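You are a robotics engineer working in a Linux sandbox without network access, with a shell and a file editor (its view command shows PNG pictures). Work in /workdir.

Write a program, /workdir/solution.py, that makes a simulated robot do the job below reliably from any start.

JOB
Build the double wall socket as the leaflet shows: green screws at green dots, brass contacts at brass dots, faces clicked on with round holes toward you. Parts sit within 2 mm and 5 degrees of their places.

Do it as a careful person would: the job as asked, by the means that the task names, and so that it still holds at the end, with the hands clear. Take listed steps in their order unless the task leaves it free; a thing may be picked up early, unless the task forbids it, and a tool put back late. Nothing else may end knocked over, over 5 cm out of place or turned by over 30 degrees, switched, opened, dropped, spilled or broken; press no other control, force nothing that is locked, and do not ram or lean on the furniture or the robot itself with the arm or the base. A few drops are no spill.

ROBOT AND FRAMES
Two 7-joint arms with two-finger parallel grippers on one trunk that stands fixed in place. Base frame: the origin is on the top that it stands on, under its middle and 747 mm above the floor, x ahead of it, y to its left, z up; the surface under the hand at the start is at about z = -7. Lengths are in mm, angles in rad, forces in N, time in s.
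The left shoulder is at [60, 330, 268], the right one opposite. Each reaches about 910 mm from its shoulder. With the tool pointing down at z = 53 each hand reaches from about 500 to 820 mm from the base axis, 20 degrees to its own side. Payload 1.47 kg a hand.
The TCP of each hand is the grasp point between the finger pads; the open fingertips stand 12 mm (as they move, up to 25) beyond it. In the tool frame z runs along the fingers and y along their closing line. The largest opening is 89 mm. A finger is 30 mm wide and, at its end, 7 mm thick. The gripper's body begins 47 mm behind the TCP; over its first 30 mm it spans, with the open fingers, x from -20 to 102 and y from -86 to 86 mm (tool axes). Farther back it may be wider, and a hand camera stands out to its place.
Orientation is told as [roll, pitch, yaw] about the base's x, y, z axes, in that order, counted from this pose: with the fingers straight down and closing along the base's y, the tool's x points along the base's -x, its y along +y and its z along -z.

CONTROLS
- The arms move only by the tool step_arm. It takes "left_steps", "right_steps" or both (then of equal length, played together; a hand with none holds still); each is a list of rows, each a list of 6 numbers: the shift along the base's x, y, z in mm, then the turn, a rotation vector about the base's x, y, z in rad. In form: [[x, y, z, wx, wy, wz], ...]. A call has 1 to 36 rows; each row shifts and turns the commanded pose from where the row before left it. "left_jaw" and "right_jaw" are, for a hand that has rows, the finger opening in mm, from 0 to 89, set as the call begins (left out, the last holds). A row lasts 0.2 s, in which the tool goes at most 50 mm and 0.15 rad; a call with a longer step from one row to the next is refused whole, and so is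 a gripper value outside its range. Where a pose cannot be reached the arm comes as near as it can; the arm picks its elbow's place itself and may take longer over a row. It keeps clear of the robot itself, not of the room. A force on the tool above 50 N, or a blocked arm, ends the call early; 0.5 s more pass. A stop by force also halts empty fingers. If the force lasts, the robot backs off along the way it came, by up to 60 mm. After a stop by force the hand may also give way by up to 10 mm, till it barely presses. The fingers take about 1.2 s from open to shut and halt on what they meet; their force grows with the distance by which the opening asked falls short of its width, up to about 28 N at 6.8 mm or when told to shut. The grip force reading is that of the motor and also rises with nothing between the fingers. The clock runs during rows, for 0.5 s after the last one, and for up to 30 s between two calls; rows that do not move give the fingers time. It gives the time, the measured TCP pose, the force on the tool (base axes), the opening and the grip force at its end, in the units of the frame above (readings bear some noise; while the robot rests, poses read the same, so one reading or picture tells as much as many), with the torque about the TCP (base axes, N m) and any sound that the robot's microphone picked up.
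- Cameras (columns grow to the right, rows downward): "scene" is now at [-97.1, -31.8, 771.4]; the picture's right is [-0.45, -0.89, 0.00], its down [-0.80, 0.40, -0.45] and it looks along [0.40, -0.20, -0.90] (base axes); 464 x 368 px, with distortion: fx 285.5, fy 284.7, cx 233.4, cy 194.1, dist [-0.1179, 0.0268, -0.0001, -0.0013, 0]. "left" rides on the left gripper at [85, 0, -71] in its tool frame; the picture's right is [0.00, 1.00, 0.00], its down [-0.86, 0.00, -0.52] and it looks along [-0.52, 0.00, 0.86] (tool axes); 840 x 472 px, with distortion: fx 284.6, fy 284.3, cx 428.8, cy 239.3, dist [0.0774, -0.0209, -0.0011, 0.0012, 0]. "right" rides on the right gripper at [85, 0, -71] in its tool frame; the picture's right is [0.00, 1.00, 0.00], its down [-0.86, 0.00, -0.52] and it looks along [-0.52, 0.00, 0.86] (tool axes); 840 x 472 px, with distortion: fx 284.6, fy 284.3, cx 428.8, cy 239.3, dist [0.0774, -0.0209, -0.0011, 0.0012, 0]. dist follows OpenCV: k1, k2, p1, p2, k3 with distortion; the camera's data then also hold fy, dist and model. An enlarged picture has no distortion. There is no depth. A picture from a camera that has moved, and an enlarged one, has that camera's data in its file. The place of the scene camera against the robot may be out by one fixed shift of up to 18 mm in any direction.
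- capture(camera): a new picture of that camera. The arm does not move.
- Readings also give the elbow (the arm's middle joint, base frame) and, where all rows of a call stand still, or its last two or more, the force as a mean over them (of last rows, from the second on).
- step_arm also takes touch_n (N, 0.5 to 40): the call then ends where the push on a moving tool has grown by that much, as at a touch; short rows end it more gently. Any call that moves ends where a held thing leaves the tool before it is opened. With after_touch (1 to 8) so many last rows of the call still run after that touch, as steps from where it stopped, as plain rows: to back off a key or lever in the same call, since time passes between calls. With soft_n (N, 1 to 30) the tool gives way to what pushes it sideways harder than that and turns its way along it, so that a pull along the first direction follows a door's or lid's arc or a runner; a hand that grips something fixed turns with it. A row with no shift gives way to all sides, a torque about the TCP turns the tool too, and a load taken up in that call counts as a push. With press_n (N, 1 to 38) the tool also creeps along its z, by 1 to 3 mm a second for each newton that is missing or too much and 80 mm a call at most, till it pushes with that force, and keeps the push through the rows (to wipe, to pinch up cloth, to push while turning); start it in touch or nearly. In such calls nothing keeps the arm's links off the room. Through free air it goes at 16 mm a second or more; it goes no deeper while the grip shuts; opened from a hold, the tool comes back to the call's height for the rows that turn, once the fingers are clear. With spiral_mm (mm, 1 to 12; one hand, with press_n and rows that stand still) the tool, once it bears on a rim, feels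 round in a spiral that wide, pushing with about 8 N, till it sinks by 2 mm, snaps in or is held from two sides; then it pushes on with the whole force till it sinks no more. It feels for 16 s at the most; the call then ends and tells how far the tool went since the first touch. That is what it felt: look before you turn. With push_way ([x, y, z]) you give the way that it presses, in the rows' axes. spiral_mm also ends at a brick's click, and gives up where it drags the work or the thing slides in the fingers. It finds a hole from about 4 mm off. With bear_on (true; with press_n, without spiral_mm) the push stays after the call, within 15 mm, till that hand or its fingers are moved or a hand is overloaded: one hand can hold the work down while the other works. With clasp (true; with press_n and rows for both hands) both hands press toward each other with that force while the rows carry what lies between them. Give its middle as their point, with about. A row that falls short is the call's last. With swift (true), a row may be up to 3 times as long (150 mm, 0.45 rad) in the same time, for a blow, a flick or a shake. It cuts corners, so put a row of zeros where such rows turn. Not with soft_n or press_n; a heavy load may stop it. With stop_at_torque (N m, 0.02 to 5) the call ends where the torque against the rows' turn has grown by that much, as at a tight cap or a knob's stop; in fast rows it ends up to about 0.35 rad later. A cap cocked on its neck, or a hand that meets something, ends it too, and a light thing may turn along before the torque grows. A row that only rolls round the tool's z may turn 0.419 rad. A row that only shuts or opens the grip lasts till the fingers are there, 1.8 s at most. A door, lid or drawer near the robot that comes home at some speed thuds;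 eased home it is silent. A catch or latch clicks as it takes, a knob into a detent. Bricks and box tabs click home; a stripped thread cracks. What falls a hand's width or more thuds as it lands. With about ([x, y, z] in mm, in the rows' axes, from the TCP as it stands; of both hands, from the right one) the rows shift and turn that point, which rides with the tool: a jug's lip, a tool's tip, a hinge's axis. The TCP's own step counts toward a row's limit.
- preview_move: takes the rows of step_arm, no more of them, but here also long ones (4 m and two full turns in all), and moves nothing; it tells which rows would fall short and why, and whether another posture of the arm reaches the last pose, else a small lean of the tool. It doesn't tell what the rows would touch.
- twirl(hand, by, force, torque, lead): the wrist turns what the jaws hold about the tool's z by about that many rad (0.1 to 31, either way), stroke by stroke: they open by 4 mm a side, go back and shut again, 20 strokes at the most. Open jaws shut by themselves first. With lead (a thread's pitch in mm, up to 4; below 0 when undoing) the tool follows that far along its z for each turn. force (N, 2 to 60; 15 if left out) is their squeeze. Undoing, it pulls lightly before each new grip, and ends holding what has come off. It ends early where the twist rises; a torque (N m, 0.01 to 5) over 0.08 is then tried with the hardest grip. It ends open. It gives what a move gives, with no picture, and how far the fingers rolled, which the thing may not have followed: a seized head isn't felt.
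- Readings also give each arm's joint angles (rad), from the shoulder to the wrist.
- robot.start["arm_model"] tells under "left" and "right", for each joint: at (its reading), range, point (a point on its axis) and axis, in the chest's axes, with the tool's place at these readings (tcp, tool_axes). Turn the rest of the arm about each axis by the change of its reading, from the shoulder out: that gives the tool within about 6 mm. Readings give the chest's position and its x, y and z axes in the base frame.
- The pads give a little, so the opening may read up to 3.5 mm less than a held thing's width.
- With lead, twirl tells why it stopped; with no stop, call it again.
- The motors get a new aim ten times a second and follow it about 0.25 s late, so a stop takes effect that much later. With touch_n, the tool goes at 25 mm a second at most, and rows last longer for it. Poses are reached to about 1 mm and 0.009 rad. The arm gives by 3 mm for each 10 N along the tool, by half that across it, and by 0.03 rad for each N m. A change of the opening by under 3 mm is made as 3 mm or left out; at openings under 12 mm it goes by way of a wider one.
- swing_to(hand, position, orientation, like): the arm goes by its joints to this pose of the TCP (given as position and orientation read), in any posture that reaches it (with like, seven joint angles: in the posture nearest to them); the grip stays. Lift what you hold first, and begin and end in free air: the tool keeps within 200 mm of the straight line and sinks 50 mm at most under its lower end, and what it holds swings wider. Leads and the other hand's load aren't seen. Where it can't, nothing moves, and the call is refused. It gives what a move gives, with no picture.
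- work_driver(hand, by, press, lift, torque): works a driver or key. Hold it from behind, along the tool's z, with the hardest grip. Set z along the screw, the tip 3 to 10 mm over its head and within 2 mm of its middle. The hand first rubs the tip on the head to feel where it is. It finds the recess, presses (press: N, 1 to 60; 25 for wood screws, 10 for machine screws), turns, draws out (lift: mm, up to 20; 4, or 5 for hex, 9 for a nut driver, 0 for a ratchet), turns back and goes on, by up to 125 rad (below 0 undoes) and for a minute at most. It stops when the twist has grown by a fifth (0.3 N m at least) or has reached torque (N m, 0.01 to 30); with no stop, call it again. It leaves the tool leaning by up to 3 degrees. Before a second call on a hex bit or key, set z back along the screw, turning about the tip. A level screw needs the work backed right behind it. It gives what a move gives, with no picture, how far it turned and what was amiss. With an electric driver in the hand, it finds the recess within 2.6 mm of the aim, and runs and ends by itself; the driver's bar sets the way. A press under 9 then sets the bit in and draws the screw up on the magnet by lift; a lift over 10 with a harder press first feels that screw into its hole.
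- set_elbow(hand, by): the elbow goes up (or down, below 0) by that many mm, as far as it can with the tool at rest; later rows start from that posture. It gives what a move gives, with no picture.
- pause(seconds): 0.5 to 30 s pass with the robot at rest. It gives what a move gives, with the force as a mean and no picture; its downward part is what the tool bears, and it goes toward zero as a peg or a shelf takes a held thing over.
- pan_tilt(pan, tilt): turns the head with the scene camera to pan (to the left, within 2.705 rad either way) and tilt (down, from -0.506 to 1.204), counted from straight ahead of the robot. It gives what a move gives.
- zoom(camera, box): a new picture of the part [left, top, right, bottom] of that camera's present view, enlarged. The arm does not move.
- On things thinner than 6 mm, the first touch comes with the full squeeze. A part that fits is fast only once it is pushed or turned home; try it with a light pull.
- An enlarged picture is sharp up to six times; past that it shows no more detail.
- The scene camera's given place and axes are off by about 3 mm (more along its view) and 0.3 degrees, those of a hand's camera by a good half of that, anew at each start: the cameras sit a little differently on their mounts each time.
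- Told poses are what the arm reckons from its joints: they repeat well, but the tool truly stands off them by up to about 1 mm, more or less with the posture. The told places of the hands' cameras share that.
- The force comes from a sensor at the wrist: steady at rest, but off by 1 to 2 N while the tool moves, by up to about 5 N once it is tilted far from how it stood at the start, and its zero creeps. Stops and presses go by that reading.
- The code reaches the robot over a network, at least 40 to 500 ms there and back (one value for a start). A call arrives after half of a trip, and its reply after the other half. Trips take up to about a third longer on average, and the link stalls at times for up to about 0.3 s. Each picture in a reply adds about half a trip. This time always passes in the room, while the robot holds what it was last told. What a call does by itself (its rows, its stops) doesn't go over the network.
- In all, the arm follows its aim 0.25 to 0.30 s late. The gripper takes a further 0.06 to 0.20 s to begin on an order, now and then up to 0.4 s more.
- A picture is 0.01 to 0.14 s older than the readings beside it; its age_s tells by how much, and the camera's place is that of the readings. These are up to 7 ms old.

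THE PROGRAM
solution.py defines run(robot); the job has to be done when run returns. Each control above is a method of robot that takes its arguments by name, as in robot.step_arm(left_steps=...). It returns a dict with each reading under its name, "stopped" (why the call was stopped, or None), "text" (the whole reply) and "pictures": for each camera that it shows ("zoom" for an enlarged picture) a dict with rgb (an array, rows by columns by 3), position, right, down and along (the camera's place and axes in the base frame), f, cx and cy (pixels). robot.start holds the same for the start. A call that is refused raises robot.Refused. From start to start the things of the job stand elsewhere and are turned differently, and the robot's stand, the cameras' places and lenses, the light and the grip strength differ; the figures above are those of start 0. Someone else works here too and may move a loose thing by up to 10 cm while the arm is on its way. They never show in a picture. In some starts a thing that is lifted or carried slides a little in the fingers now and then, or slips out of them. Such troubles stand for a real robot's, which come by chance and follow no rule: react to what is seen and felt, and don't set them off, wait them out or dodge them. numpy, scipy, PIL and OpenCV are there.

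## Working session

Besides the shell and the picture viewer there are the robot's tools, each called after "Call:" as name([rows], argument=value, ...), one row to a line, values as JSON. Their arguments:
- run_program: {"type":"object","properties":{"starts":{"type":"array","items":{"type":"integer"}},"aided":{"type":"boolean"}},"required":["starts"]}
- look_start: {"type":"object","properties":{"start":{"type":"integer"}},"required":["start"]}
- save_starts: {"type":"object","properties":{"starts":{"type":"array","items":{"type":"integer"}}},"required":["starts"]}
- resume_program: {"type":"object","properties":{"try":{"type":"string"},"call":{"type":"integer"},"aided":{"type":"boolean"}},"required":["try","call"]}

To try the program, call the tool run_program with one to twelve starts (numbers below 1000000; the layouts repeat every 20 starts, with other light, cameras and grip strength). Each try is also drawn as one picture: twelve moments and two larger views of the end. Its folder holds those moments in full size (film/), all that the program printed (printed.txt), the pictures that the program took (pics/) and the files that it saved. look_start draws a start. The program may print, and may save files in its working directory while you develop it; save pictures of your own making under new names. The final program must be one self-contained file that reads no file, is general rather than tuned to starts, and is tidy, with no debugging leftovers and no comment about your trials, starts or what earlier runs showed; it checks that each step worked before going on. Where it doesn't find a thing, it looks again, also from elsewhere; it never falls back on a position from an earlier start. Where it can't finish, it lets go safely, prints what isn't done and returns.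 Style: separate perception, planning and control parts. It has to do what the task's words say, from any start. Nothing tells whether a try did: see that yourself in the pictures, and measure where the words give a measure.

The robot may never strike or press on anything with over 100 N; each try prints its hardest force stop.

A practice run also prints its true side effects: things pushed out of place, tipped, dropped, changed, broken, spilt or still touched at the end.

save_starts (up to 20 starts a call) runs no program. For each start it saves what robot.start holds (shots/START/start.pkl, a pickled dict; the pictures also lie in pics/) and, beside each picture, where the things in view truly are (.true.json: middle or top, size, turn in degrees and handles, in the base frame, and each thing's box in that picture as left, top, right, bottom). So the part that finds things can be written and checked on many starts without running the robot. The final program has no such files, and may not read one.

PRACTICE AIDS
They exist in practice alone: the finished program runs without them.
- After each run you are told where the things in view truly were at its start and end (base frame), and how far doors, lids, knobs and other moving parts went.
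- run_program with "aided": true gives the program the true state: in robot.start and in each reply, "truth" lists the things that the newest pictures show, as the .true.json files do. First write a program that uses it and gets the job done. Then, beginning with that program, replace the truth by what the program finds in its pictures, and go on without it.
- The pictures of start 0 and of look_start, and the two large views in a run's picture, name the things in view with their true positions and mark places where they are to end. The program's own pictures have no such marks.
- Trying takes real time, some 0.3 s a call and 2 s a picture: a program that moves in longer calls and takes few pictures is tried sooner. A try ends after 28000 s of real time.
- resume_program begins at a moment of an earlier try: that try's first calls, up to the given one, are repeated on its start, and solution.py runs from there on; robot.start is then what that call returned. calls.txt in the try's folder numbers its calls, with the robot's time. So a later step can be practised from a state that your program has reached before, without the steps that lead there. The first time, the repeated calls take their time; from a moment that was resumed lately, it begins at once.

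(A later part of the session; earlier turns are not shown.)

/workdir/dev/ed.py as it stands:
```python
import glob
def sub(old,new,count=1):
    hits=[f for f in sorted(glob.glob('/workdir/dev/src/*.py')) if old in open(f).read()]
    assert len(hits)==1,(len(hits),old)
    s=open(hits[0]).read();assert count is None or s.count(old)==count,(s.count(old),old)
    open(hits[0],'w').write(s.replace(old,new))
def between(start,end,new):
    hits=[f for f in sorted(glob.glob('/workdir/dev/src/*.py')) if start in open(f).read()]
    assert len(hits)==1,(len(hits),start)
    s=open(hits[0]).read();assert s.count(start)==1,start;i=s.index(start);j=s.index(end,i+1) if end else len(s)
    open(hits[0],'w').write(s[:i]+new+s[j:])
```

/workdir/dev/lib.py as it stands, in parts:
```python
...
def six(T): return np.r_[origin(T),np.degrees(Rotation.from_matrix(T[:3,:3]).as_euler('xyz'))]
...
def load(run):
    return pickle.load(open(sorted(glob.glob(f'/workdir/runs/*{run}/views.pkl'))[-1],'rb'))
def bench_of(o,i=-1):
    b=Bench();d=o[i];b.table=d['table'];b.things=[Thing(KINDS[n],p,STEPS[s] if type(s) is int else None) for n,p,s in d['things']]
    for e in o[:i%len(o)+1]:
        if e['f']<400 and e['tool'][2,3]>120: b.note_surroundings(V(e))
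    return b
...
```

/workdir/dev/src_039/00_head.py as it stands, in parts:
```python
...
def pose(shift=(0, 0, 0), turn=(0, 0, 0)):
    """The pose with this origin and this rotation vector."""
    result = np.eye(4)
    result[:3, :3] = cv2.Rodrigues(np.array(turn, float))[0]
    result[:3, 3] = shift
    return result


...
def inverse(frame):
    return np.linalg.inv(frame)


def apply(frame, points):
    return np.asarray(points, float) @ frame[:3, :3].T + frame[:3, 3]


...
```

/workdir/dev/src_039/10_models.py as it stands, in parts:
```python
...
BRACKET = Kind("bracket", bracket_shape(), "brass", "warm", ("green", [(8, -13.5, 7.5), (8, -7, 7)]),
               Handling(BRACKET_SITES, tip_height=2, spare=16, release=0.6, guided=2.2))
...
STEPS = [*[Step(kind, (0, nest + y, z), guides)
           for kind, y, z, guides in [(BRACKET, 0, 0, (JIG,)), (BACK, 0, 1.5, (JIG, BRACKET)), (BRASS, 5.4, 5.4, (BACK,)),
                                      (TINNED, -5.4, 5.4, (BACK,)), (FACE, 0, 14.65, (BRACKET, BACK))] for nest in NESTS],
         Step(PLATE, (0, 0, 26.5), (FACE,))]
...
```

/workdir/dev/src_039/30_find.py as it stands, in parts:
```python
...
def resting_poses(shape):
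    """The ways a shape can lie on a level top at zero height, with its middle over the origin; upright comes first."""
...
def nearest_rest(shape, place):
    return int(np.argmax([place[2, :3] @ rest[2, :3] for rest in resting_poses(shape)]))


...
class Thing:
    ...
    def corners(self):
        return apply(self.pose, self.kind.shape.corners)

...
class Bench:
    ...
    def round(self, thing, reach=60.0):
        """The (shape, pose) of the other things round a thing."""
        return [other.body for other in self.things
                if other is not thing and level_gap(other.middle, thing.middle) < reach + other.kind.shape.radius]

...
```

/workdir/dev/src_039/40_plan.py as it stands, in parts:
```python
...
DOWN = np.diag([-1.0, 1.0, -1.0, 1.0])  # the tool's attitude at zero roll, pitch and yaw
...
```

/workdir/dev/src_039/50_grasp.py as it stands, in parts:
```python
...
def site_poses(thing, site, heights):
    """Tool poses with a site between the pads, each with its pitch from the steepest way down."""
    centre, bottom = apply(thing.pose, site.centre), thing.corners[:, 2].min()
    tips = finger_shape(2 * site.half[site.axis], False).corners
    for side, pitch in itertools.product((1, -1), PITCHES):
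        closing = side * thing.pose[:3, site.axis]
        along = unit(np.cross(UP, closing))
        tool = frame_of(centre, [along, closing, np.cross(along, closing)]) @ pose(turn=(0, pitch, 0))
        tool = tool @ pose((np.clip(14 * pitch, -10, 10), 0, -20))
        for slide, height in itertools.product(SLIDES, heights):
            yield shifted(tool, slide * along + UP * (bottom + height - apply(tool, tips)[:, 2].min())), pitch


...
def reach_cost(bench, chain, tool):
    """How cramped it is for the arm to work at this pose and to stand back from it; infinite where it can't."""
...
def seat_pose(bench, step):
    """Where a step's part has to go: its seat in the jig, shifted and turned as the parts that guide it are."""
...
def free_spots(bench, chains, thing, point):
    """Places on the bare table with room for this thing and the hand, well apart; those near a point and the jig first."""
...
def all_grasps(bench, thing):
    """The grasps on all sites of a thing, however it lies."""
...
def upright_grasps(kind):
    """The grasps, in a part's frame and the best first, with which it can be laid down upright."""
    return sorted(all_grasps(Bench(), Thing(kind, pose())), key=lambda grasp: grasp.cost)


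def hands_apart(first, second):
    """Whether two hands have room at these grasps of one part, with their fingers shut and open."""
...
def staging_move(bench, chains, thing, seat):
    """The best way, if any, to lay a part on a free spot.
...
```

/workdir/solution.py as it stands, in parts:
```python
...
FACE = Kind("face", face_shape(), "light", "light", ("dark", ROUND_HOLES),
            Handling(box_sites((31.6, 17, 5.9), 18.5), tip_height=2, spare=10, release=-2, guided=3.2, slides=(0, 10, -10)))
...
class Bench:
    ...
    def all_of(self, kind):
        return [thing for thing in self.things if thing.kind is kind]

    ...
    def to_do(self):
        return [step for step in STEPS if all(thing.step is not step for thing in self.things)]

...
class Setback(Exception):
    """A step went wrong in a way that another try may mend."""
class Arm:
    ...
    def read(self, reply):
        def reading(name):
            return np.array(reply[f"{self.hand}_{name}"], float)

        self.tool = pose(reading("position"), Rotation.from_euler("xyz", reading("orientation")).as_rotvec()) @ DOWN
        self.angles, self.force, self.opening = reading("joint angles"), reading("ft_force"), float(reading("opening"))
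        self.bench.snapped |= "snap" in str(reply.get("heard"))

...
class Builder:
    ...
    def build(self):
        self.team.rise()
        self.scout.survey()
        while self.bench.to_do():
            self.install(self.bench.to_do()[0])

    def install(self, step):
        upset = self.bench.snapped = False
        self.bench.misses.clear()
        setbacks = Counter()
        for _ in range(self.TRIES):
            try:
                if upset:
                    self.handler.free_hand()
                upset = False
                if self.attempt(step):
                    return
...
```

View /workdir/view/a.png

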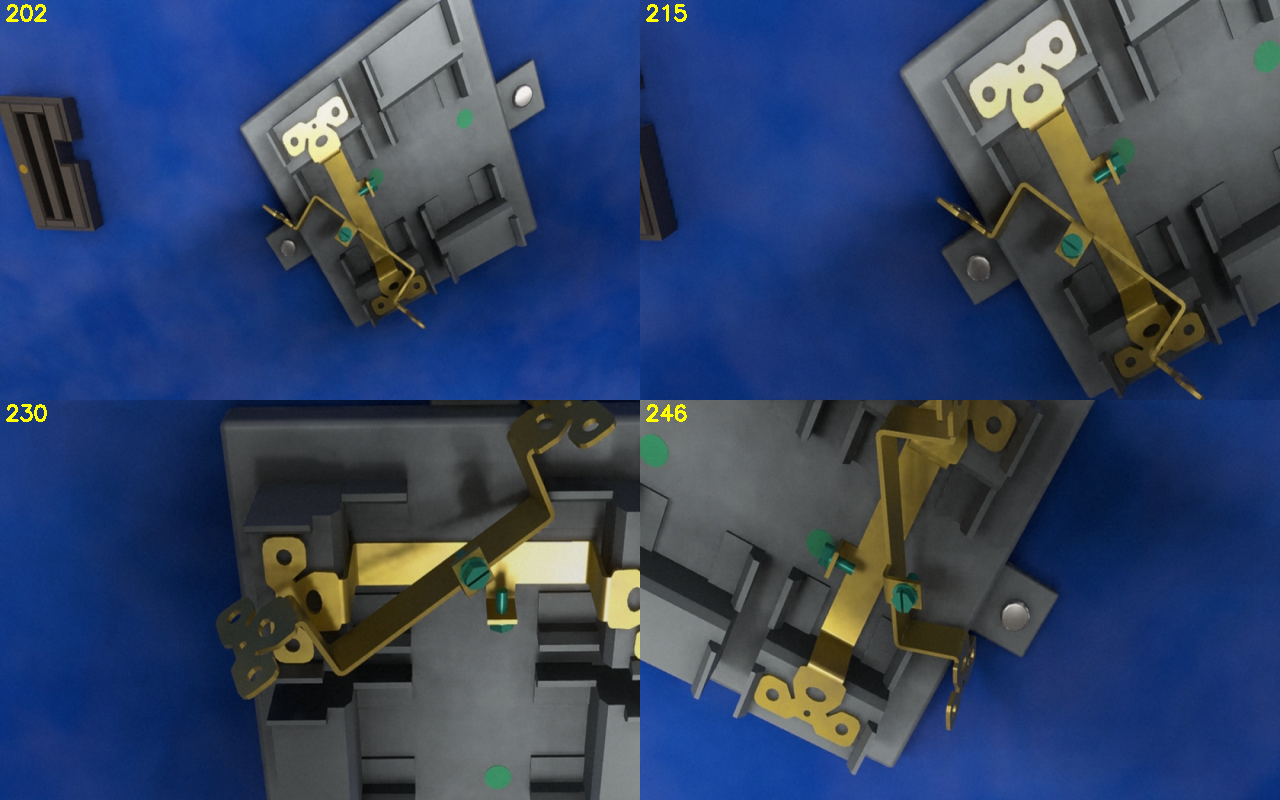

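```bash
cd /workdir/dev; export OMP_NUM_THREADS=1 OPENBLAS_NUM_THREADS=1; cat > t2.py <<'E'
from lib import *
o=load('040_start130')
b=bench_of(o,294)
T=pose((288.42, 208.18, 18.07),Rotation.from_euler('xyz',[-76.16, 17.2, 23.77],degrees=True).as_rotvec())
th=Thing(BRACKET,T);b.things.append(th)
G=list(all_grasps(b,th));print(len(G))
for g in sorted(G,key=lambda g:g.cost)[:30]:
    first=replace(g,tool=inverse(T)@g.tool)
    print(six(g.tool@DOWN).round(),g.width,round(g.cost,1),[round(reach_cost(b,CH[h],g.tool),1) for h in CH],sum(hands_apart(first,s) for s in upright_grasps(BRACKET)))
print(np.array(free_spots(b,CH,th,th.middle)))
pickle.dump((b.table,b.empty,b.leaflets,[(t.kind.name,t.pose,t.step and STEPS.index(t.step)) for t in b.things]),open('st_130.pkl','wb'))
R=resting_poses(BRACKET.shape);print(nearest_rest(*th.body),[six(r).round() for r in R])
t=time.time();print(staging_move(b,CH,th,seat_pose(b,STEPS[1])),time.time()-t)
E
python3 t2.py
```

```text
0
[[290.   390.    -9.18]
 [280.   320.    -9.18]
 [130.   150.    -9.18]
 [340.   440.    -9.18]
 [210.   570.    -9.18]
 [130.   550.    -9.18]]
4 [array([0., 0., 0., 0., 0., 0.]), array([ 1.,  8.,  9., 55., -8., -4.]), array([ 0., 10., 17., 90.,  0.,  0.]), array([ -0.,   0.,  20., 180.,   0., 180.]), array([  0.,  -9.,   5., -61.,   0.,   0.])]
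None 4.136878728866577
```

```bash
cd /workdir/dev; export OMP_NUM_THREADS=1 OPENBLAS_NUM_THREADS=1; cat > e.py <<'E'
from ed import *
sub('''    centre, bottom = apply(thing.pose, site.centre), thing.corners[:, 2].min()
''','''    centre = apply(thing.pose, site.centre)
    bottom = max(thing.corners[:, 2].min(), centre[2] - 13)  # from here the heights of the fingertips count
''')
E
python3 e.py; python3 t2.py | cut -c1-250 | head -40
```

```text
337
[294. 209.  46.  13.   0.  20.] 11.2 -0.3 [np.float64(0.2), np.float64(0.2)] 80
[ 294.  209.   46.  -13.    0. -160.] 11.2 -0.3 [np.float64(0.2), np.float64(0.2)] 80
[299. 211.  46.  13.   0.  20.] 11.2 -0.2 [np.float64(0.2), np.float64(0.2)] 58
[ 299.  211.   46.  -13.    0. -160.] 11.2 -0.2 [np.float64(0.2), np.float64(0.2)] 58
[289. 207.  46.  13.   0.  20.] 11.2 -0.2 [np.float64(0.2), np.float64(0.2)] 108
[ 289.  207.   46.  -13.    0. -160.] 11.2 -0.2 [np.float64(0.2), np.float64(0.2)] 106
[304. 213.  46.  13.   0.  20.] 11.2 -0.2 [np.float64(0.2), np.float64(0.2)] 37
[ 304.  213.   46.  -13.    0. -160.] 11.2 -0.2 [np.float64(0.2), np.float64(0.2)] 37
[301. 223.  46. -17.  -0. -66.] 8.2 -0.2 [np.float64(0.4), np.float64(0.4)] 0
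[309. 215.  46.  13.   0.  20.] 11.2 -0.0 [np.float64(0.2), np.float64(0.2)] 33
[ 309.  215.   46.  -13.    0. -160.] 11.2 -0.0 [np.float64(0.2), np.float64(0.2)] 33
[303. 218.  46.  17.  -0. 114.] 8.2 -0.0 [np.float64(0.4), np.float64(0.4)] 0
[305. 213.  46.  17.  -0. 114.] 8.2 0.1 [np.float64(0.4), np.float64(0.4)] 0
[298. 228.  46. -17.  -0. -66.] 8.2 0.1 [np.float64(0.4), np.float64(0.4)] 0
[298. 228.  46.  17.  -0. 114.] 8.2 0.1 [np.float64(0.4), np.float64(0.4)] 0
[305. 213.  46. -17.  -0. -66.] 8.2 0.1 [np.float64(0.4), np.float64(0.4)] 0
[301. 223.  46.  17.  -0. 114.] 8.2 0.1 [np.float64(0.4), np.float64(0.4)] 0
[307. 208.  46. -17.  -0. -66.] 8.2 0.2 [np.float64(0.4), np.float64(0.4)] 0
[298. 229.  45.  18.  14. 118.] 8.2 0.2 [np.float64(0.6), inf] 0
[298. 229.  45. -18. -14. -62.] 8.2 0.2 [np.float64(0.6), inf] 0
[295. 210.  49.  14.  15.  23.] 11.2 0.2 [np.float64(0.2), np.float64(0.2)] 128
[ 295.  210.   49.  -14.  -15. -157.] 11.2 0.2 [np.float64(0.2), np.float64(0.2)] 131
[295. 210.  45.  14.  15.  23.] 11.2 0.2 [np.float64(0.4), np.float64(0.4)] 123
[ 295.  210.   45.  -14.  -15. -157.] 11.2 0.2 [np.float64(0.4), np.float64(0.4)] 126
[ 287.  207.   45.  -14.   15. -164.] 11.2 0.2 [np.float64(0.4), inf] 83
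[287. 207.  45.  14. -15.  16.] 11.2 0.2 [np.float64(0.4), inf] 83
[304. 216.  49. -18.  14. -71.] 8.2 0.2 [np.float64(0.4), np.float64(0.4)] 102
[304. 216.  49.  18. -14. 109.] 8.2 0.2 [np.float64(0.4), np.float64(0.4)] 151
[301. 211.  49.  14.  15.  23.] 11.2 0.2 [np.float64(0.2), np.float64(0.2)] 136
[ 301.  211.   49.  -14.  -15. -157.] 11.2 0.2 [np.float64(0.2), np.float64(0.2)] 137
[[290.   390.    -9.18]
 [280.   320.    -9.18]
 [130.   150.    -9.18]
 [340.   440.    -9.18]
 [210.   570.    -9.18]
 [130.   550.    -9.18]]
4 [array([0., 0., 0., 0., 0., 0.]), array([ 1.,  8.,  9., 55., -8., -4.]), array([ 0., 10., 17., 90.,  0.,  0.]), array([ -0.,   0.,  20., 180.,   0., 180.]), array([  0.,  -9.,   5., -61.,   0.,   0.])]
Move(hand='left', thing=Thing(kind=Kind(name='bracket', shape=<lib.Shape object at 0x7f1766639810>, tone='brass', proof='warm', mark=('green', [(8, -13.5, 7.5), (8, -7, 7)]), handling=Handling(sites=(Site(centre=(8, -12.6, 6.7), half=(3, 2.3, 3), axi
       [  0.39,   0.1 ,   0.92, 208.18],
```

```bash
cd /workdir/dev; grep -h "<misfit.*face" /workdir/runs/0{35,39,40}_*/log.txt | grep -c None; grep -h "<misfit the face" /workdir/runs/0{35,39,40}_*/log.txt | cut -c1-150; cat src/20_fit.py
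```

```text
38

# ======================================================================================================================
# Perception
# ======================================================================================================================

class View:
    """An undistorted picture with the pose of its camera and the (shape, pose) bodies that screen part of it."""

    def __init__(self, picture, camera, screens=()):
        self.rgb = np.asarray(picture["rgb"], np.float32)
        self.camera, self.screens = camera, screens
        self.focal = picture["f"]
        self.centre = np.array([picture["cx"], picture["cy"]])

    def project(self, points):
        local = apply(inverse(self.camera), points)
        return self.focal * local[..., :2] / np.maximum(local[..., 2:], 1.0) + self.centre

    def contains(self, pixels, margin=3):
        return ((pixels >= margin) & (pixels < np.array(self.rgb.shape[1::-1]) - 1 - margin)).all(-1)

    def on_level(self, pixels, height):
        """Where the rays through these pixels meet a level plane."""
        pixels = np.asarray(pixels, float)
        rays = np.insert((pixels - self.centre) / self.focal, 2, 1.0, axis=-1) @ self.camera[:3, :3].T
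        return origin(self.camera) + rays * (height - self.camera[2, 3]) / np.minimum(rays[..., 2:], -1e-3)

    def sees(self, points, bodies=()):
        """For each point, whether it is in the picture and behind neither the screens nor these further bodies."""
        seen = self.contains(self.project(points))
        for shape, place in [*self.screens, *bodies]:
            if seen.any():
                local = inverse(place)
                seen[seen] = ~shape.hides(apply(local, origin(self.camera)), apply(local, points[seen]))
        return seen

    def tone(self, name, points):
        """For a table (rows, columns) of points, how much each looks like a colour class; zero outside the picture."""
        pixels = self.project(points)
        return look_up(self.tones[name], pixels) * self.contains(pixels, 0)

    @cached_property
    def tones(self):
        return tones(self)

    @cached_property
    def smooth(self):
        return cv2.GaussianBlur(self.rgb, (0, 0), 0.8)

    @cached_property
    def slopes(self):
        return [cv2.Sobel(self.smooth, -1, *order, scale=1 / 8) for order in ((1, 0), (0, 1))]

    @cached_property
    def grain(self):
        return float(np.median(np.linalg.norm(self.slopes[0][::3, ::3], axis=-1))) + 0.1


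def camera_pose(picture):
    return frame_of(picture["position"], [picture["right"], picture["down"], picture["along"]])


def zoom_box(lens, points):
    """A box of the raw picture, in its proportions, round points given in the camera's frame."""
    size = np.array(lens["rgb"].shape[1::-1])
    rays = np.clip(points[:, :2] / np.maximum(points[:, 2:], 1.0), -1.5, 1.5)
    square = np.minimum((rays ** 2).sum(1, keepdims=True), 2.5)
    pixels = lens["f"] * rays * (1 + lens["dist"][0] * square + lens["dist"][1] * square ** 2) + [lens["cx"], lens["cy"]]
    half = size / 2 * np.clip(((np.ptp(pixels, axis=0) + 24) / size).max(), 1 / 6, 1)
    centre = np.clip((pixels.min(0) + pixels.max(0)) / 2, half, size - half)
    return [int(round(value)) for value in (*(centre - half), *(centre + half))]


def look_up(image, pixels):
    return cv2.remap(image, pixels.astype(np.float32), None, cv2.INTER_LINEAR, borderMode=cv2.BORDER_REPLICATE)


class EdgeScan:
    """The picture edges that lie across a shape's visible lines, and how the lines move with the shape's pose."""

    def __init__(self, view, shape, place, screens, reach, most):
        local, tangents = shape.edges
        points = apply(place, local)
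        along = view.project(points + 0.01 * tangents @ place[:3, :3].T) - view.project(points)
        self.scale = view.focal / max(apply(inverse(view.camera) @ place, shape.middle)[2], 30.0)
        chosen = np.flatnonzero(np.linalg.norm(along, axis=1) > 0.003 * self.scale)
        chosen = chosen[view.sees(points[chosen], [*screens, (shape, place)])]
        self.chosen = chosen = np.sort(np.random.default_rng(0).permutation(chosen)[:most])
        if not len(chosen):
            return
        self.pixels = view.project(points[chosen])
        along = unit(along[chosen])
        self.normals = along[:, ::-1] * [1, -1]
        nudges = np.diag([1e-2] * 3 + [1e-4] * 3)
        self.jacobian = np.stack([((view.project(apply(place @ pose(d[:3], d[3:]), local[chosen])) - self.pixels)
                                   * self.normals).sum(1) / d.sum() for d in nudges], axis=1)
        self.reach = int(np.clip(reach * self.scale, 6, 120))
        self.find_peaks(view, along)

    def find_peaks(self, view, along):
        """Tables (line point, offset) of the nearest edge's place and its distinctness from 0 to 1."""
        offsets = np.arange(-self.reach, self.reach + 1)
        grid = self.pixels[:, None] + offsets[:, None] * self.normals[:, None]
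        dx, dy = [np.mean([look_up(slope, grid + side * along[:, None]) for side in (-1.5, 0, 1.5)], axis=0)
                  for slope in view.slopes]
        across, lengthwise = [np.linalg.norm(dx * way[:, :1, None] + dy * way[:, 1:, None], axis=-1)
                              for way in (self.normals, along)]
        before, after = np.roll(across, 1, 1), np.roll(across, -1, 1)
        clear = np.maximum(across - 1.2 * lengthwise - 1.3 * view.grain, 0)
        weight = clear / (clear + view.grain + 0.012 * look_up(view.smooth, grid).mean(-1))
        peak = (across > before) & (across >= after) & (weight > 0.2)
        peak[:, [0, -1]] = False
        place = offsets + np.where(peak, 0.5 * (after - before) / np.maximum(2 * across - before - after, 1e-6), 1e3)
        index = np.arange(len(offsets))
        lower = np.maximum.accumulate(np.where(peak, index, -10000), axis=1)
        upper = np.minimum.accumulate(np.where(peak, index, 10000)[:, ::-1], axis=1)[:, ::-1]
        nearest = np.where(index - lower < upper - index, lower, upper).clip(0, index[-1])
        self.peak_place = np.take_along_axis(place, nearest, 1).astype(np.float32)
        self.peak_weight = np.take_along_axis(weight * peak, nearest, 1).astype(np.float32)

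    def match(self, twists, width):
        """For each trial twist: where the line points ought to lie, and how much each one counts."""
        moved = (twists @ self.jacobian.T).astype(np.float32)
        cell = np.arange(len(self.chosen)), (moved + self.reach + 0.5).astype(int).clip(0, 2 * self.reach)
        aim = self.peak_place[cell]
        miss = (aim - moved) / max(width * self.scale, 0.9)
        return aim, self.peak_weight[cell] * np.exp(-0.5 * np.minimum(miss * miss, 50))


@dataclass
class Guess:
    pose: np.ndarray
    spread: tuple  # the expected error along and about the axes
    depth: float = 0.0  # a further error along the line of sight
    axes: np.ndarray = field(default_factory=pose)


@dataclass
class Fit:
    pose: np.ndarray
    support: float  # the share of the visible lines that the picture confirms
    count: int  # the number of visible line points


def fit_pose(view, shape, guess, screens=(), trials=240):
    """Lays a shape's lines on the edges in a picture; screens are (shape, pose) bodies that may stand in the way.

    Many trial poses are drawn to the nearest edges and the best supported one is kept.
    """
    sight = np.r_[unit(origin(guess.pose) - origin(view.camera)), 0, 0, 0]
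    errors = np.vstack([np.diag(guess.spread) @ np.kron(np.eye(2), guess.axes[:3, :3].T), guess.depth * sight])
    errors = errors @ np.kron(np.eye(2), guess.pose[:3, :3])
    size = np.linalg.norm([*np.multiply(guess.spread, np.repeat([1, shape.radius / 2], 3)), guess.depth / 6])
    stiffness = 6.0 * np.linalg.inv(errors.T @ errors)
    random = np.random.default_rng(1)
    fit = Fit(guess.pose, 0.0, 0)
    for share, number, most in ((1.0, trials, 260), (0.3, trials // 3, 320), (0.0, 1, 900)):
        scan = EdgeScan(view, shape, fit.pose, screens, 2.2 * size * share + 1, most)
        if len(scan.chosen) < 12:
            return Fit(fit.pose, 0.0, 0)
        products = (scan.jacobian[:, :, None] * scan.jacobian[:, None]).reshape(-1, 36)
        home = twist_of(inverse(fit.pose) @ guess.pose)
        twists = random.normal(size=(number, 7)) @ errors * share
        twists[0] = 0
        for width in np.geomspace(np.clip(0.25 * size * share, 0.25, 1.2), 0.13, 8):
            aim, weight = scan.match(twists, width)
            normal = (weight @ products).reshape(-1, 6, 6) + stiffness
            twists = np.linalg.solve(normal, ((weight * aim) @ scan.jacobian + stiffness @ home)[..., None])[..., 0]
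        supports = scan.match(twists, 0.2)[1].mean(1)
        best = np.argmax(supports - 0.0005 * ((twists - home) @ stiffness * (twists - home)).sum(1))
        fit = Fit(fit.pose @ pose(twists[best, :3], twists[best, 3:]), float(supports[best]), len(scan.chosen))
    return fit


def fit_either(view, shape, likely, unlikely, screens=()):
    """The fit from the likely guess, unless the picture clearly speaks for the other one."""
    first, second = [fit_pose(view, shape, guess, screens) for guess in (likely, unlikely)]
    return second if second.support > first.support + 0.07 else first
```

```bash
cd /workdir/dev; sed -n '1,39p;72,320p' src/30_find.py | sed '/^class Bench/,$d'
```

```text
def ramp(values, low, high):
    return np.clip((values - low) / (high - low), 0, 1)


def distance_from(mask):
    return cv2.distanceTransform((mask == 0).astype(np.uint8), cv2.DIST_L2, 5).clip(max=1e4)


def tones(view):
    """For each colour class, how much each pixel belongs to it. Brightness is taken against the blue table's."""
    red, green, blue = cv2.split(view.smooth)
    warmth = (red - blue) / (red + blue + 10)
    table = ramp(warmth, -0.26, -0.44) * ramp(blue - green, 0, 8)
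    level = (red + green + blue) / 3 / (np.median(blue[table > 0.9]) if (table > 0.9).mean() > 0.01 else 130)
    lit, plain = ramp(level, 0.1, 0.25), (1 - table) * ramp(warmth, 0.33, 0.23)
    ink = cv2.morphologyEx(level, cv2.MORPH_BLACKHAT, np.ones((9, 9))) * plain
    return {"table": table,
            "plain": plain,
            "dark": plain * ramp(level, 1.1, 0.6),
            "light": plain * ramp(level, 0.55, 0.9),
            "grey": plain * ramp(warmth, 0.14, 0.06) * ramp(level, 1.65, 1.35),
            "print": plain * ramp(cv2.blur(ink, (41, 41)), 0.03, 0.06),
            "warm": lit * ramp(warmth, 0.13, 0.25),
            "golden": ramp(warmth, 0.0, 0.6),
            "silver": ramp(warmth, 0.6, 0.0),
            "brass": np.maximum(ramp(warmth, 0.0, 0.2), ramp(level, 1.15, 1.4)),
            "green": ramp((green - red) / (green + red + 10), 0.06, 0.2) * ramp(green - 0.75 * blue, 0, 8)}


def level_grid(low, high, cell):
    """Points (row, column, 3) at zero height, with x along the columns and y along the rows."""
    return np.dstack(np.meshgrid(np.arange(low[0], high[0], cell), np.arange(low[1], high[1], cell), [0.0]))


CELL = 2.0
UPRIGHT = 0


@lru_cache(maxsize=None)

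@lru_cache(maxsize=None)
def stencil(shape):
    """Two heights, and the masks of a shape's plan at these heights and of a band round it."""
    reach = CELL * np.ceil((shape.radius + 8) / CELL)
    grid = level_grid((-reach, -reach), (reach + 1, reach + 1), CELL)
    bottom = shape.corners[:, 2].min()
    heights = np.linspace(0.4, np.ptp(shape.corners[:, 2]) - 0.4, 20)
    solid = np.array([shape.distance(grid.reshape(-1, 3) + UP * (bottom + height)) < 0.5 for height in heights])
    solid = solid.reshape(20, *grid.shape[:2])
    outside = distance_from(solid.any(0)) * CELL
    masks = [solid[:3].any(0), solid[-4:].any(0), (outside > 2.5) & (outside < 7.5)]
    return (heights[1], heights[-2]), [(mask / mask.sum()).astype(np.float32) for mask in masks]


def spot(view, kind, floor):
    """Rough poses at which the colours in a picture fit a thing that stands upright at this height, the best first."""
    shape, eye = kind.shape, origin(view.camera)
    heights, masks = stencil(shape)
    rows, columns = view.rgb.shape[:2]
    ground = view.on_level([(0, 0), (columns, 0), (0, rows), (columns, rows)], floor)[:, :2]
    reach = 1.15 * (eye[2] - floor) + shape.radius
    grid = level_grid(np.maximum(ground.min(0), eye[:2] - reach), np.minimum(ground.max(0), eye[:2] + reach), CELL)
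    low, high = [view.tone(kind.tone, grid + UP * (floor + height)) for height in heights]
    layers = [0.5 * low, 0.5 * high, -np.minimum(low, high)]
    yaws = np.arange(0, 180, 7.5)
    turns = [cv2.getRotationMatrix2D((len(masks[0]) // 2,) * 2, -yaw, 1) for yaw in yaws]
    scores = np.array([sum(cv2.filter2D(layer, -1, cv2.warpAffine(mask, turn, mask.shape))
                           for layer, mask in zip(layers, masks)) for turn in turns])
    best = scores.max(0) * view.contains(view.project(grid + UP * floor))
    found = []
    while best.max() > 0.55 and len(found) < 12:
        cell = np.unravel_index(best.argmax(), best.shape)
        yaw = np.radians(yaws[scores[:, cell[0], cell[1]].argmax()])
        found.append(flat_pose(grid[cell] + UP * floor, yaw) @ resting_poses(shape)[UPRIGHT])
        best[level_gap(grid, grid[cell]) < 0.7 * shape.radius] = 0
    return found


class Trawl:
    """A search for a thing that may lie on any side and on top of others, by its lines and colour in a picture.

    Lines that known bodies account for count less. Each attitude is laid on a few tiles and slid across them.
    """
    WAYS = 12  # directions of lines that are told apart
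    TILE = 55.0

    def __init__(self, view, kind, centre, bodies):
        self.view, self.shape, self.centre = view, kind.shape, centre
        self.scale = view.focal / np.linalg.norm(centre - origin(view.camera))
        self.stride = max(1, round(1.8 * self.scale))
        self.half = int(0.55 * self.TILE * self.scale / self.stride) + 1
        tone = (view.tones[kind.tone] + view.tones[kind.proof]) / 2
        maps = np.array([*self.line_maps(bodies), tone - 0.7 * cv2.blur(tone, (int(50 * self.scale),) * 2)])
        size = 2 * self.half + 1
        maps = np.pad(maps[:, ::self.stride, ::self.stride], ((0, 0), (size, size), (size, size)))
        self.windows = np.lib.stride_tricks.sliding_window_view(maps, (size, size), (1, 2))

    def way_of(self, dx, dy):
        return np.arctan2(dy, dx) * self.WAYS / PI

    def line_maps(self, bodies):
        """For each direction, how near each pixel is to a line that runs that way."""
        view = self.view
        strongest = np.argmax(np.hypot(*view.slopes), axis=-1)[..., None]
        gain = 40 / (view.grain + 0.012 * view.smooth.mean(-1))
        dx, dy = [np.take_along_axis(slope, strongest, -1)[..., 0] * gain for slope in view.slopes]
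        lines, ways = cv2.Canny(dx.astype(np.int16), dy.astype(np.int16), 40, 80, L2gradient=True) > 0, self.way_of(-dy, dx)
        strokes = np.empty((0, 2, 2))
        for shape, place in bodies:
            points, tangents = shape.edges
            ends = view.project(apply(place, np.stack([points - 1.5 * tangents, points + 1.5 * tangents], axis=1)))
            strokes = np.vstack([strokes, ends[view.sees(apply(place, points), bodies)]])
        maps = []
        for way in range(self.WAYS):
            mask = lines & (np.abs(np.sin((ways - way) * PI / self.WAYS)) < 0.2)
            like = np.abs(np.sin((self.way_of(*(strokes[:, 1] - strokes[:, 0]).T) - way) * PI / self.WAYS)) < 0.4
            new = cv2.polylines(mask.astype(np.uint8), strokes[like].round().astype(np.int32), False, 0, round(2 * self.scale) + 1)
            maps.append(sum(weight * np.exp(-0.5 * np.minimum(distance_from(found) / (1.6 * self.scale), 8) ** 2)
                            for weight, found in ((0.4, mask), (0.6, new))))
        return np.float32(maps - 0.4 * np.mean(maps, axis=0))

    def slide(self, place, points, tangents):
        """The best score of the shape, which shows these line points, within the tile round a pose, and the pose."""
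        view = self.view
        pixels = view.project(apply(place, points))
        along = view.project(apply(place, points + tangents)) - pixels
        ways = self.way_of(*along.T).round().astype(int) % self.WAYS
        apart = np.unique((pixels // (4 * self.scale)) @ [1e2, 1e6] + ways, return_index=True)[1]
        apart = apart[np.linalg.norm(along[apart], axis=1) > 0.5 * self.scale]
        pixels = np.vstack([pixels[apart], view.project(apply(place, self.shape.surface[0][:20]))])
        cells = np.clip((pixels / self.stride).round().astype(int) + self.half + 1, 0, np.array(self.windows.shape[2:0:-1]) - 1)
        weights = np.float32([1 / (len(apart) + 15)] * len(apart) + [0.011] * 20)
        scores = np.tensordot(weights, self.windows[[*ways[apart], *[self.WAYS] * 20], cells[:, 1], cells[:, 0]], 1)
        shift = (np.array(np.unravel_index(scores.argmax(), scores.shape)[::-1]) - self.half) * self.stride
        middle = apply(place, self.shape.middle)
        return scores.max(), shifted(place, view.on_level(view.project(middle) + shift, middle[2]) - middle)

    def catch(self, rolls, pitches):
        """Rough poses of the shape as it lies rolled and pitched by any of these angles, each after its score."""
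        view, shape, found = self.view, self.shape, []
        points, tangents = [np.random.default_rng(0).permutation(table)[:240] for table in shape.edges]
        tiles = view.project(self.centre) + block((-1, 0, 1), (-1, 0, 1), [0])[:, :2] * self.TILE * self.scale
        bare = cv2.blur(view.tones["table"], (int(1.2 * self.TILE * self.scale),) * 2)
        tiles = tiles[look_up(bare, tiles[None])[0] < 0.985]
        for angles in itertools.product(rolls, pitches, np.arange(0, 2 * PI, 4.5 / shape.radius)):
            lying = pose(turn=Rotation.from_euler("xyz", angles).as_rotvec()) @ pose(-shape.middle)
            lying = raised(lying, -apply(lying, shape.corners)[:, 2].min())
            for tile in tiles:
                places = [shifted(lying, view.on_level(tile, self.centre[2] + height)) for height in (3, 22)]
                seen = ~shape.hides(apply(inverse(places[0]), origin(view.camera)), points)
                found += [self.slide(place, points[seen], tangents[seen]) for place in places]
        return sorted(found, key=lambda item: -item[0])[:1000]


def clusters(view, shape, found):
    """Sorts scored poses by where they show in a picture. Gives for each place its best score and a few unlike poses."""
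    probes = np.vstack([shape.middle, shape.surface[0][:40]])
    groups = []
    for score, place in found:
        plan = view.on_level(view.project(apply(place, probes)), 0.0)
        group = next((group for group in groups if level_gap(group[2][0][0], plan[0]) < 12), None)
        if group is None:
            groups.append((score, [place], [plan]))
        elif len(group[1]) < 8 and level_gap(plan, group[2]).max(1).min() > 4:
            group[1].append(place)
            group[2].append(plan)
    return [group[:2] for group in groups]


def tone_share(view, tone, shape, place, bodies):
    """How much what is seen of a shape is of a colour class."""
    points, normals = shape.surface
    points = apply(place, points[:600])
    facing = (normals[:600] @ place[:3, :3].T * unit(origin(view.camera) - points)).sum(1)
    weights = np.maximum(facing, 0) * view.sees(points, [*bodies, (shape, place)])
    return float(view.tone(tone, points[None])[0] @ weights / max(weights.sum(), 1e-6))


def mark_evidence(view, kind, place):
    """From -1 to 1: whether the part's mark is seen where this pose puts it rather than where half a turn would."""
    if kind.mark is None or tilt_of(place) > 0.6:
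        return 0.5
    tone, points = kind.mark
    points = (np.array(points)[:, None] + block(0.7, 0.7, [0])).reshape(-1, 3)
    here, there = [view.tone(tone, apply(place @ flat_pose((0, 0, 0), yaw), points)[None]).mean() for yaw in (0, PI)]
    return float(here - there)


def fit_lying(view, kind, guess, floor, bodies):
    """Fits a thing that most likely rests on this floor. A contact is too small for a picture to tell its distance."""
    if floor is None:
        return fit_pose(view, kind.shape, guess, bodies)
    x, y, *_, yaw = guess.spread
    resting = Guess(set_down(kind.shape, guess.pose, floor, origin(view.camera)),
                    (x, y, 0.1 if kind in CONTACTS else 0.6, 0.002, 0.002, yaw))
    return fit_either(view, kind.shape, resting, guess, bodies)


def likeness(view, kind, fit, bodies, known):
    """How much of a picture a fit explains; zero unless outline, colour and mark are those of this kind.

    Less is asked of a thing that is known to lie there.
    """
    tone, least_share, least_mark = (kind.tone, 0.25, -0.2) if known else (kind.proof, 0.5, 0.2)
    if fit.support < 0.5 * kind.clarity or fit.count < 60 or mark_evidence(view, kind, fit.pose) < least_mark:
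        return 0.0
    share = tone_share(view, tone, kind.shape, fit.pose, bodies)
    return (share > least_share) * (0.5 + share) * (fit.support - 0.3 * kind.clarity) * fit.count ** 0.5


def recognise(view, kind, guesses, floor, bodies, known):
    """The fit of a thing of this kind that explains most of what is seen about these guesses, or None."""
    fits = [fit_lying(view, kind, guess, floor, bodies) for guess in guesses]
    merits = [likeness(view, kind, fit, bodies, known) for fit in fits]
    return fits[np.argmax(merits)] if max(merits) > 0 else None


def find_leaflets(view, table):
    """The poses of the leaflets in a picture: printed white sheets that rise from the table along a straight edge."""
    grid = level_grid((250, -1200), (950, 900), 6.0) + UP * table
    foot = grid[view.tone("table", grid - [5, 0, 0]) * view.tone("light", grid + [5, 0, 0]) > 0.5]
    foot = foot[::1 + len(foot) // 500]
    across = np.linspace(-200, 200, 11)
    probes = [("table", [(-10, y, 0) for y in across]), ("light", [(4, y, 7) for y in across]),
              ("table", [(4, y, 7) for y in (-240, -225, 225, 240)]),
              ("print", [(0.56 * z, y, z) for y in across[1::2] for z in (50, 125, 200)])]
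    places = np.array([flat_pose(point, yaw) for point in foot for yaw in np.linspace(-0.6, 0.6, 31)]).reshape(-1, 4, 4)
    if not len(places):
        return []
    scores = np.ones(len(places))
    for tone, points in probes:
        points = np.array(points) @ places[:, :3, :3].transpose(0, 2, 1) + places[:, None, :3, 3]
        scores *= np.where(view.contains(view.project(points)), view.tone(tone, points), 0.75).mean(1)
    found = []
    while scores.max() > 0.45:
        found.append(places[scores.argmax()])
        scores[np.linalg.norm(places[:, :3, 3] - origin(found[-1]), axis=1) < 350] = 0
    return found


@dataclass(eq=False)
class Thing:
    kind: Kind
    pose: np.ndarray
    step: Step = None  # in which it has been built in

    @property
    def body(self):
        return self.kind.shape, self.pose

    @property
    def middle(self):
        return apply(self.pose, self.kind.shape.middle)

    @property
    def corners(self):
        return apply(self.pose, self.kind.shape.corners)

    @property
    def skin(self):
        return apply(self.pose, np.vstack([self.kind.shape.corners, self.kind.shape.surface[0][:300]]))

    def plan_gaps(self, points):
        """How far each point is from the thing's outline as seen from above; negative within it."""
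        sides = ConvexHull(self.corners[:, :2]).equations
        return (np.atleast_2d(points)[:, :2] @ sides[:, :2].T + sides[:, 2]).max(1)

    def plan_gap(self, points):
        return self.plan_gaps(points).min()


@dataclass
class Loss:
    """Where a part was last seen, and where it has seemed to turn up since."""
    point: np.ndarray
    finds: list = field(default_factory=list)
```

```bash
cd /workdir/dev; cat ed.py; cat > e.py <<'E'
from ed import *
sub('''            self.install(self.bench.to_do()[0])

''','''            self.install(self.bench.to_do()[0])
        self.inspect()

    def inspect(self):
        """Checks that both faces still sit as they should in the finished socket."""
        for face in self.bench.all_of(FACE):
            misfit = self.scout.misfit(face, face.step)
            if misfit:
                face.step = None
                raise Setback(misfit)

''')
E
python3 e.py; cat > build.py <<'E'
"""usage: build.py [extra files...]  -> /workdir/solution.py = src/*.py + extras"""
import glob,sys
s='\n\n\n'.join(open(f).read().strip('\n') for f in sorted(glob.glob('/workdir/dev/src/*.py')))+'\n'
for f in sys.argv[1:]: s+='\n\n'+open(f).read()
open('/workdir/solution.py','w').write(s)
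E
python3 build.py; cat > lint.py <<'E'
import ast,re,collections
s=open('/workdir/solution.py').read();t=ast.parse(s)
words=collections.Counter(re.findall(r'[A-Za-z_]\w*',re.sub(r'""".*?"""|#[^\n]*','',s,flags=re.S)))
defs=set()
for n in ast.walk(t):
    if isinstance(n,(ast.FunctionDef,ast.ClassDef)): defs.add(n.name)
    if isinstance(n,ast.Name) and isinstance(n.ctx,ast.Store): defs.add(n.id)
    if isinstance(n,ast.Attribute) and isinstance(n.ctx,ast.Store): defs.add(n.attr)
    if isinstance(n,ast.alias): defs.add(n.asname or n.name)
print('once:',[d for d in defs if words[d]<2])
for f in ast.walk(t):
    if isinstance(f,ast.FunctionDef):
        st={n.id for n in ast.walk(f) if isinstance(n,ast.Name) and isinstance(n.ctx,ast.Store)}|{a.arg for a in f.args.args}
        ld={n.id for n in ast.walk(f) if isinstance(n,ast.Name) and isinstance(n.ctx,ast.Load)}
        u=st-ld-{'_','self'}
        if u: print('unused',f.name,u)
L=s.split('\n');print(len(L),'lines; >120:',sum(len(l)>120 for l in L),'max',max(map(len,L)))
E
python3 lint.py
```

```text
import glob
def sub(old,new,count=1):
    hits=[f for f in sorted(glob.glob('/workdir/dev/src/*.py')) if old in open(f).read()]
    assert len(hits)==1,(len(hits),old)
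    s=open(hits[0]).read();assert count is None or s.count(old)==count,(s.count(old),old)
    open(hits[0],'w').write(s.replace(old,new))
def between(start,end,new):
    hits=[f for f in sorted(glob.glob('/workdir/dev/src/*.py')) if start in open(f).read()]
    assert len(hits)==1,(len(hits),start)
    s=open(hits[0]).read();assert s.count(start)==1,start;i=s.index(start);j=s.index(end,i+1) if end else len(s)
    open(hits[0],'w').write(s[:i]+new+s[j:])
once: ['run']
unused note_surroundings {'empty'}
2227 lines; >120: 39 max 131
```

```bash
cd /workdir/dev; awk 'length>120{print FILENAME":"FNR": "$0}' src/*.py | sed 's/src\///'
```

```text
00_head.py:135:     return np.array(centre) + np.array([[1, 1, 0], [-1, 1, 0], [-1, -1, 0], [1, -1, 0], [1, 1, 0]]) * [half_x, half_y, 0]
10_models.py:30:     neck = [(x, side * y) for x, y in [(34.5, 6.6), (35.5, 7.6), (40.2, 7.9), (45.5, 5.1), (50.8, 2.9)] for side in (1, -1)]
10_models.py:61:     return Shape([block(31.63, 17.04, (0, 11.86)), bevelled((-29.05, 29.05), (-14.52, 14.52), (11.86, 18.46), [1.03] * 4)],
10_models.py:125:             Handling(box_sites((31.6, 17, 5.9), 18.5), tip_height=2, spare=10, release=-2, guided=3.2, slides=(0, 10, -10)))
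10_models.py:145:            for kind, y, z, guides in [(BRACKET, 0, 0, (JIG,)), (BACK, 0, 1.5, (JIG, BRACKET)), (BRASS, 5.4, 5.4, (BACK,)),
10_models.py:146:                                       (TINNED, -5.4, 5.4, (BACK,)), (FACE, 0, 14.65, (BRACKET, BACK))] for nest in NESTS],
10_models.py:167:     finger = [prism(rounded(14.7, -38.05, -0.85, 2.9), 1, (0, 2.1)), prism(rounded(15.45, -38.1, 0, 2.3), 1, (2.1, 7.1)),
20_fit.py:68:     pixels = lens["f"] * rays * (1 + lens["dist"][0] * square + lens["dist"][1] * square ** 2) + [lens["cx"], lens["cy"]]
30_find.py:139:         lines, ways = cv2.Canny(dx.astype(np.int16), dy.astype(np.int16), 40, 80, L2gradient=True) > 0, self.way_of(-dy, dx)
30_find.py:149:             new = cv2.polylines(mask.astype(np.uint8), strokes[like].round().astype(np.int32), False, 0, round(2 * self.scale) + 1)
30_find.py:163:         cells = np.clip((pixels / self.stride).round().astype(int) + self.half + 1, 0, np.array(self.windows.shape[2:0:-1]) - 1)
30_find.py:188:     """Sorts scored poses by where they show in a picture. Gives for each place its best score and a few unlike poses."""
30_find.py:346:         return next((tray for tray in self.all_of(TRAY) if thing.kind in CONTACTS and tray.plan_gap(thing.middle) < 0), None)
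30_find.py:361:         for other in [other for other in self.things if self.tray_under(other) is thing or other.step and thing.kind is JIG]:
30_find.py:416:         covered = self.beneath(view) & (distance_from(~self.empty.all(0)) * CELL > 12) & (view.tone("table", points) < 0.3)
40_plan.py:112:     """The arm's room to the rest of the robot, to the leaflets, to table and jig (but for the fingers), and in its joints."""
40_plan.py:119:     play = min(TIGHT_ELBOW - angles[3], angles[3] - STRAIGHT_ELBOW, angles[5] - STRAIGHT_WRIST, chain.slack(angles) - 0.04)
40_plan.py:120:     return np.array([(robot - radii).min(), (bench.tall_distance(centres) - radii).min() - 8, (below - radii)[:, 1:].min(),
40_plan.py:153:         rooms = [self.room(posture) for posture in np.linspace(angles, last, 3 + int(np.abs(last - angles).max() / 0.2))]
40_plan.py:178:         """Like direct, but after the first the paths begin with a few random steps, which lead out of a cramped place."""
50_grasp.py:3: PITCHES = np.radians([0, 15, -15, 25, -25, 35, -35, 45, -45, 55, -55, 64, -64])  # of the fingers about their closing line
50_grasp.py:59:     return [(thing.pose @ tool_pose((slide, site.centre[1], height), yaw), 0.0) for slide in handling.slides for yaw in (0, PI)]
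50_grasp.py:142:     """Places on the bare table with room for this thing and the hand, well apart; those near a point and the jig first."""
50_grasp.py:161:     return [flat_pose(place, yaw_of(bench.jig.pose) + turn) @ resting_poses(shape)[rest] for place in spots for turn in TURNS]
50_grasp.py:179:     return sorted(((cost + 0.03 * rank, place) for rank, (cost, place) in enumerate(zip(costs, places)) if cost < CRAMPED),
50_grasp.py:212:     gaps = np.linalg.norm(apply(first.tool, centres)[:, None] - apply(second.tool, centres), axis=-1) - radii[:, None] - radii
50_grasp.py:230:     ends = within_reach(bench, chains[move.hand], inverse(move.grasp.tool) @ move.thing.pose, move.grasp.width, move.targets)
50_grasp.py:231:     return replace(move, targets=[place for _, place in ends], cost=move.cost + ends[0][0] + 1 / len(ends)) if ends else None
50_grasp.py:238:     for second in itertools.islice((grasp for grasp in upright_grasps(move.thing.kind) if hands_apart(first, grasp)), 3):
50_grasp.py:250:     nearby, midway = [free_spots(bench, chains, thing, point) for point in (thing.middle, bench.jig.middle * [1, -1, 1])]
50_grasp.py:256:         cost = grasp.cost + 0.1 * rank + miss_cost(bench, hand, grasp.tool) + reach_cost(bench, chains[hand], grasp.tool)
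60_control.py:80:         stopped = self.step([tool for start, (goal, step) in zip(starts, legs) for tool in line(start, goal, step, 0.03)],
60_control.py:135:         """Goes over the work to goal if that, and the poses to follow then, can be reached; tells whether it got there."""
60_control.py:182:                 errors.append(twist_of(inverse(view.camera) @ self.tool @ FINGER_SKIN @ inverse(fit.pose) @ view.camera))
70_job.py:125:             return [[Guess(tray.pose @ pose((0, y, 0)), CLOSE, 2)] for tray in self.bench.all_of(TRAY) for y in TRAY_SLOTS]
70_job.py:136:                 and sum(other.kind is thing.kind and level_gap(other.middle, middle) < 20 for other in self.rejected) < 2
70_job.py:201:         fit = fit_either(view, thing.kind.shape, Guess(seat, IN_SEAT), Guess(raised(seat, 3), OFF_SEAT), self.bench.round(thing))
70_job.py:245:         """Moves on to a tool pose and shuts the fingers in a grasp given in a part's frame; tells whether they hold it."""
70_job.py:465:         """The parts of a kind that may come next: first one that lies on the jig, then one that has been found again."""
```

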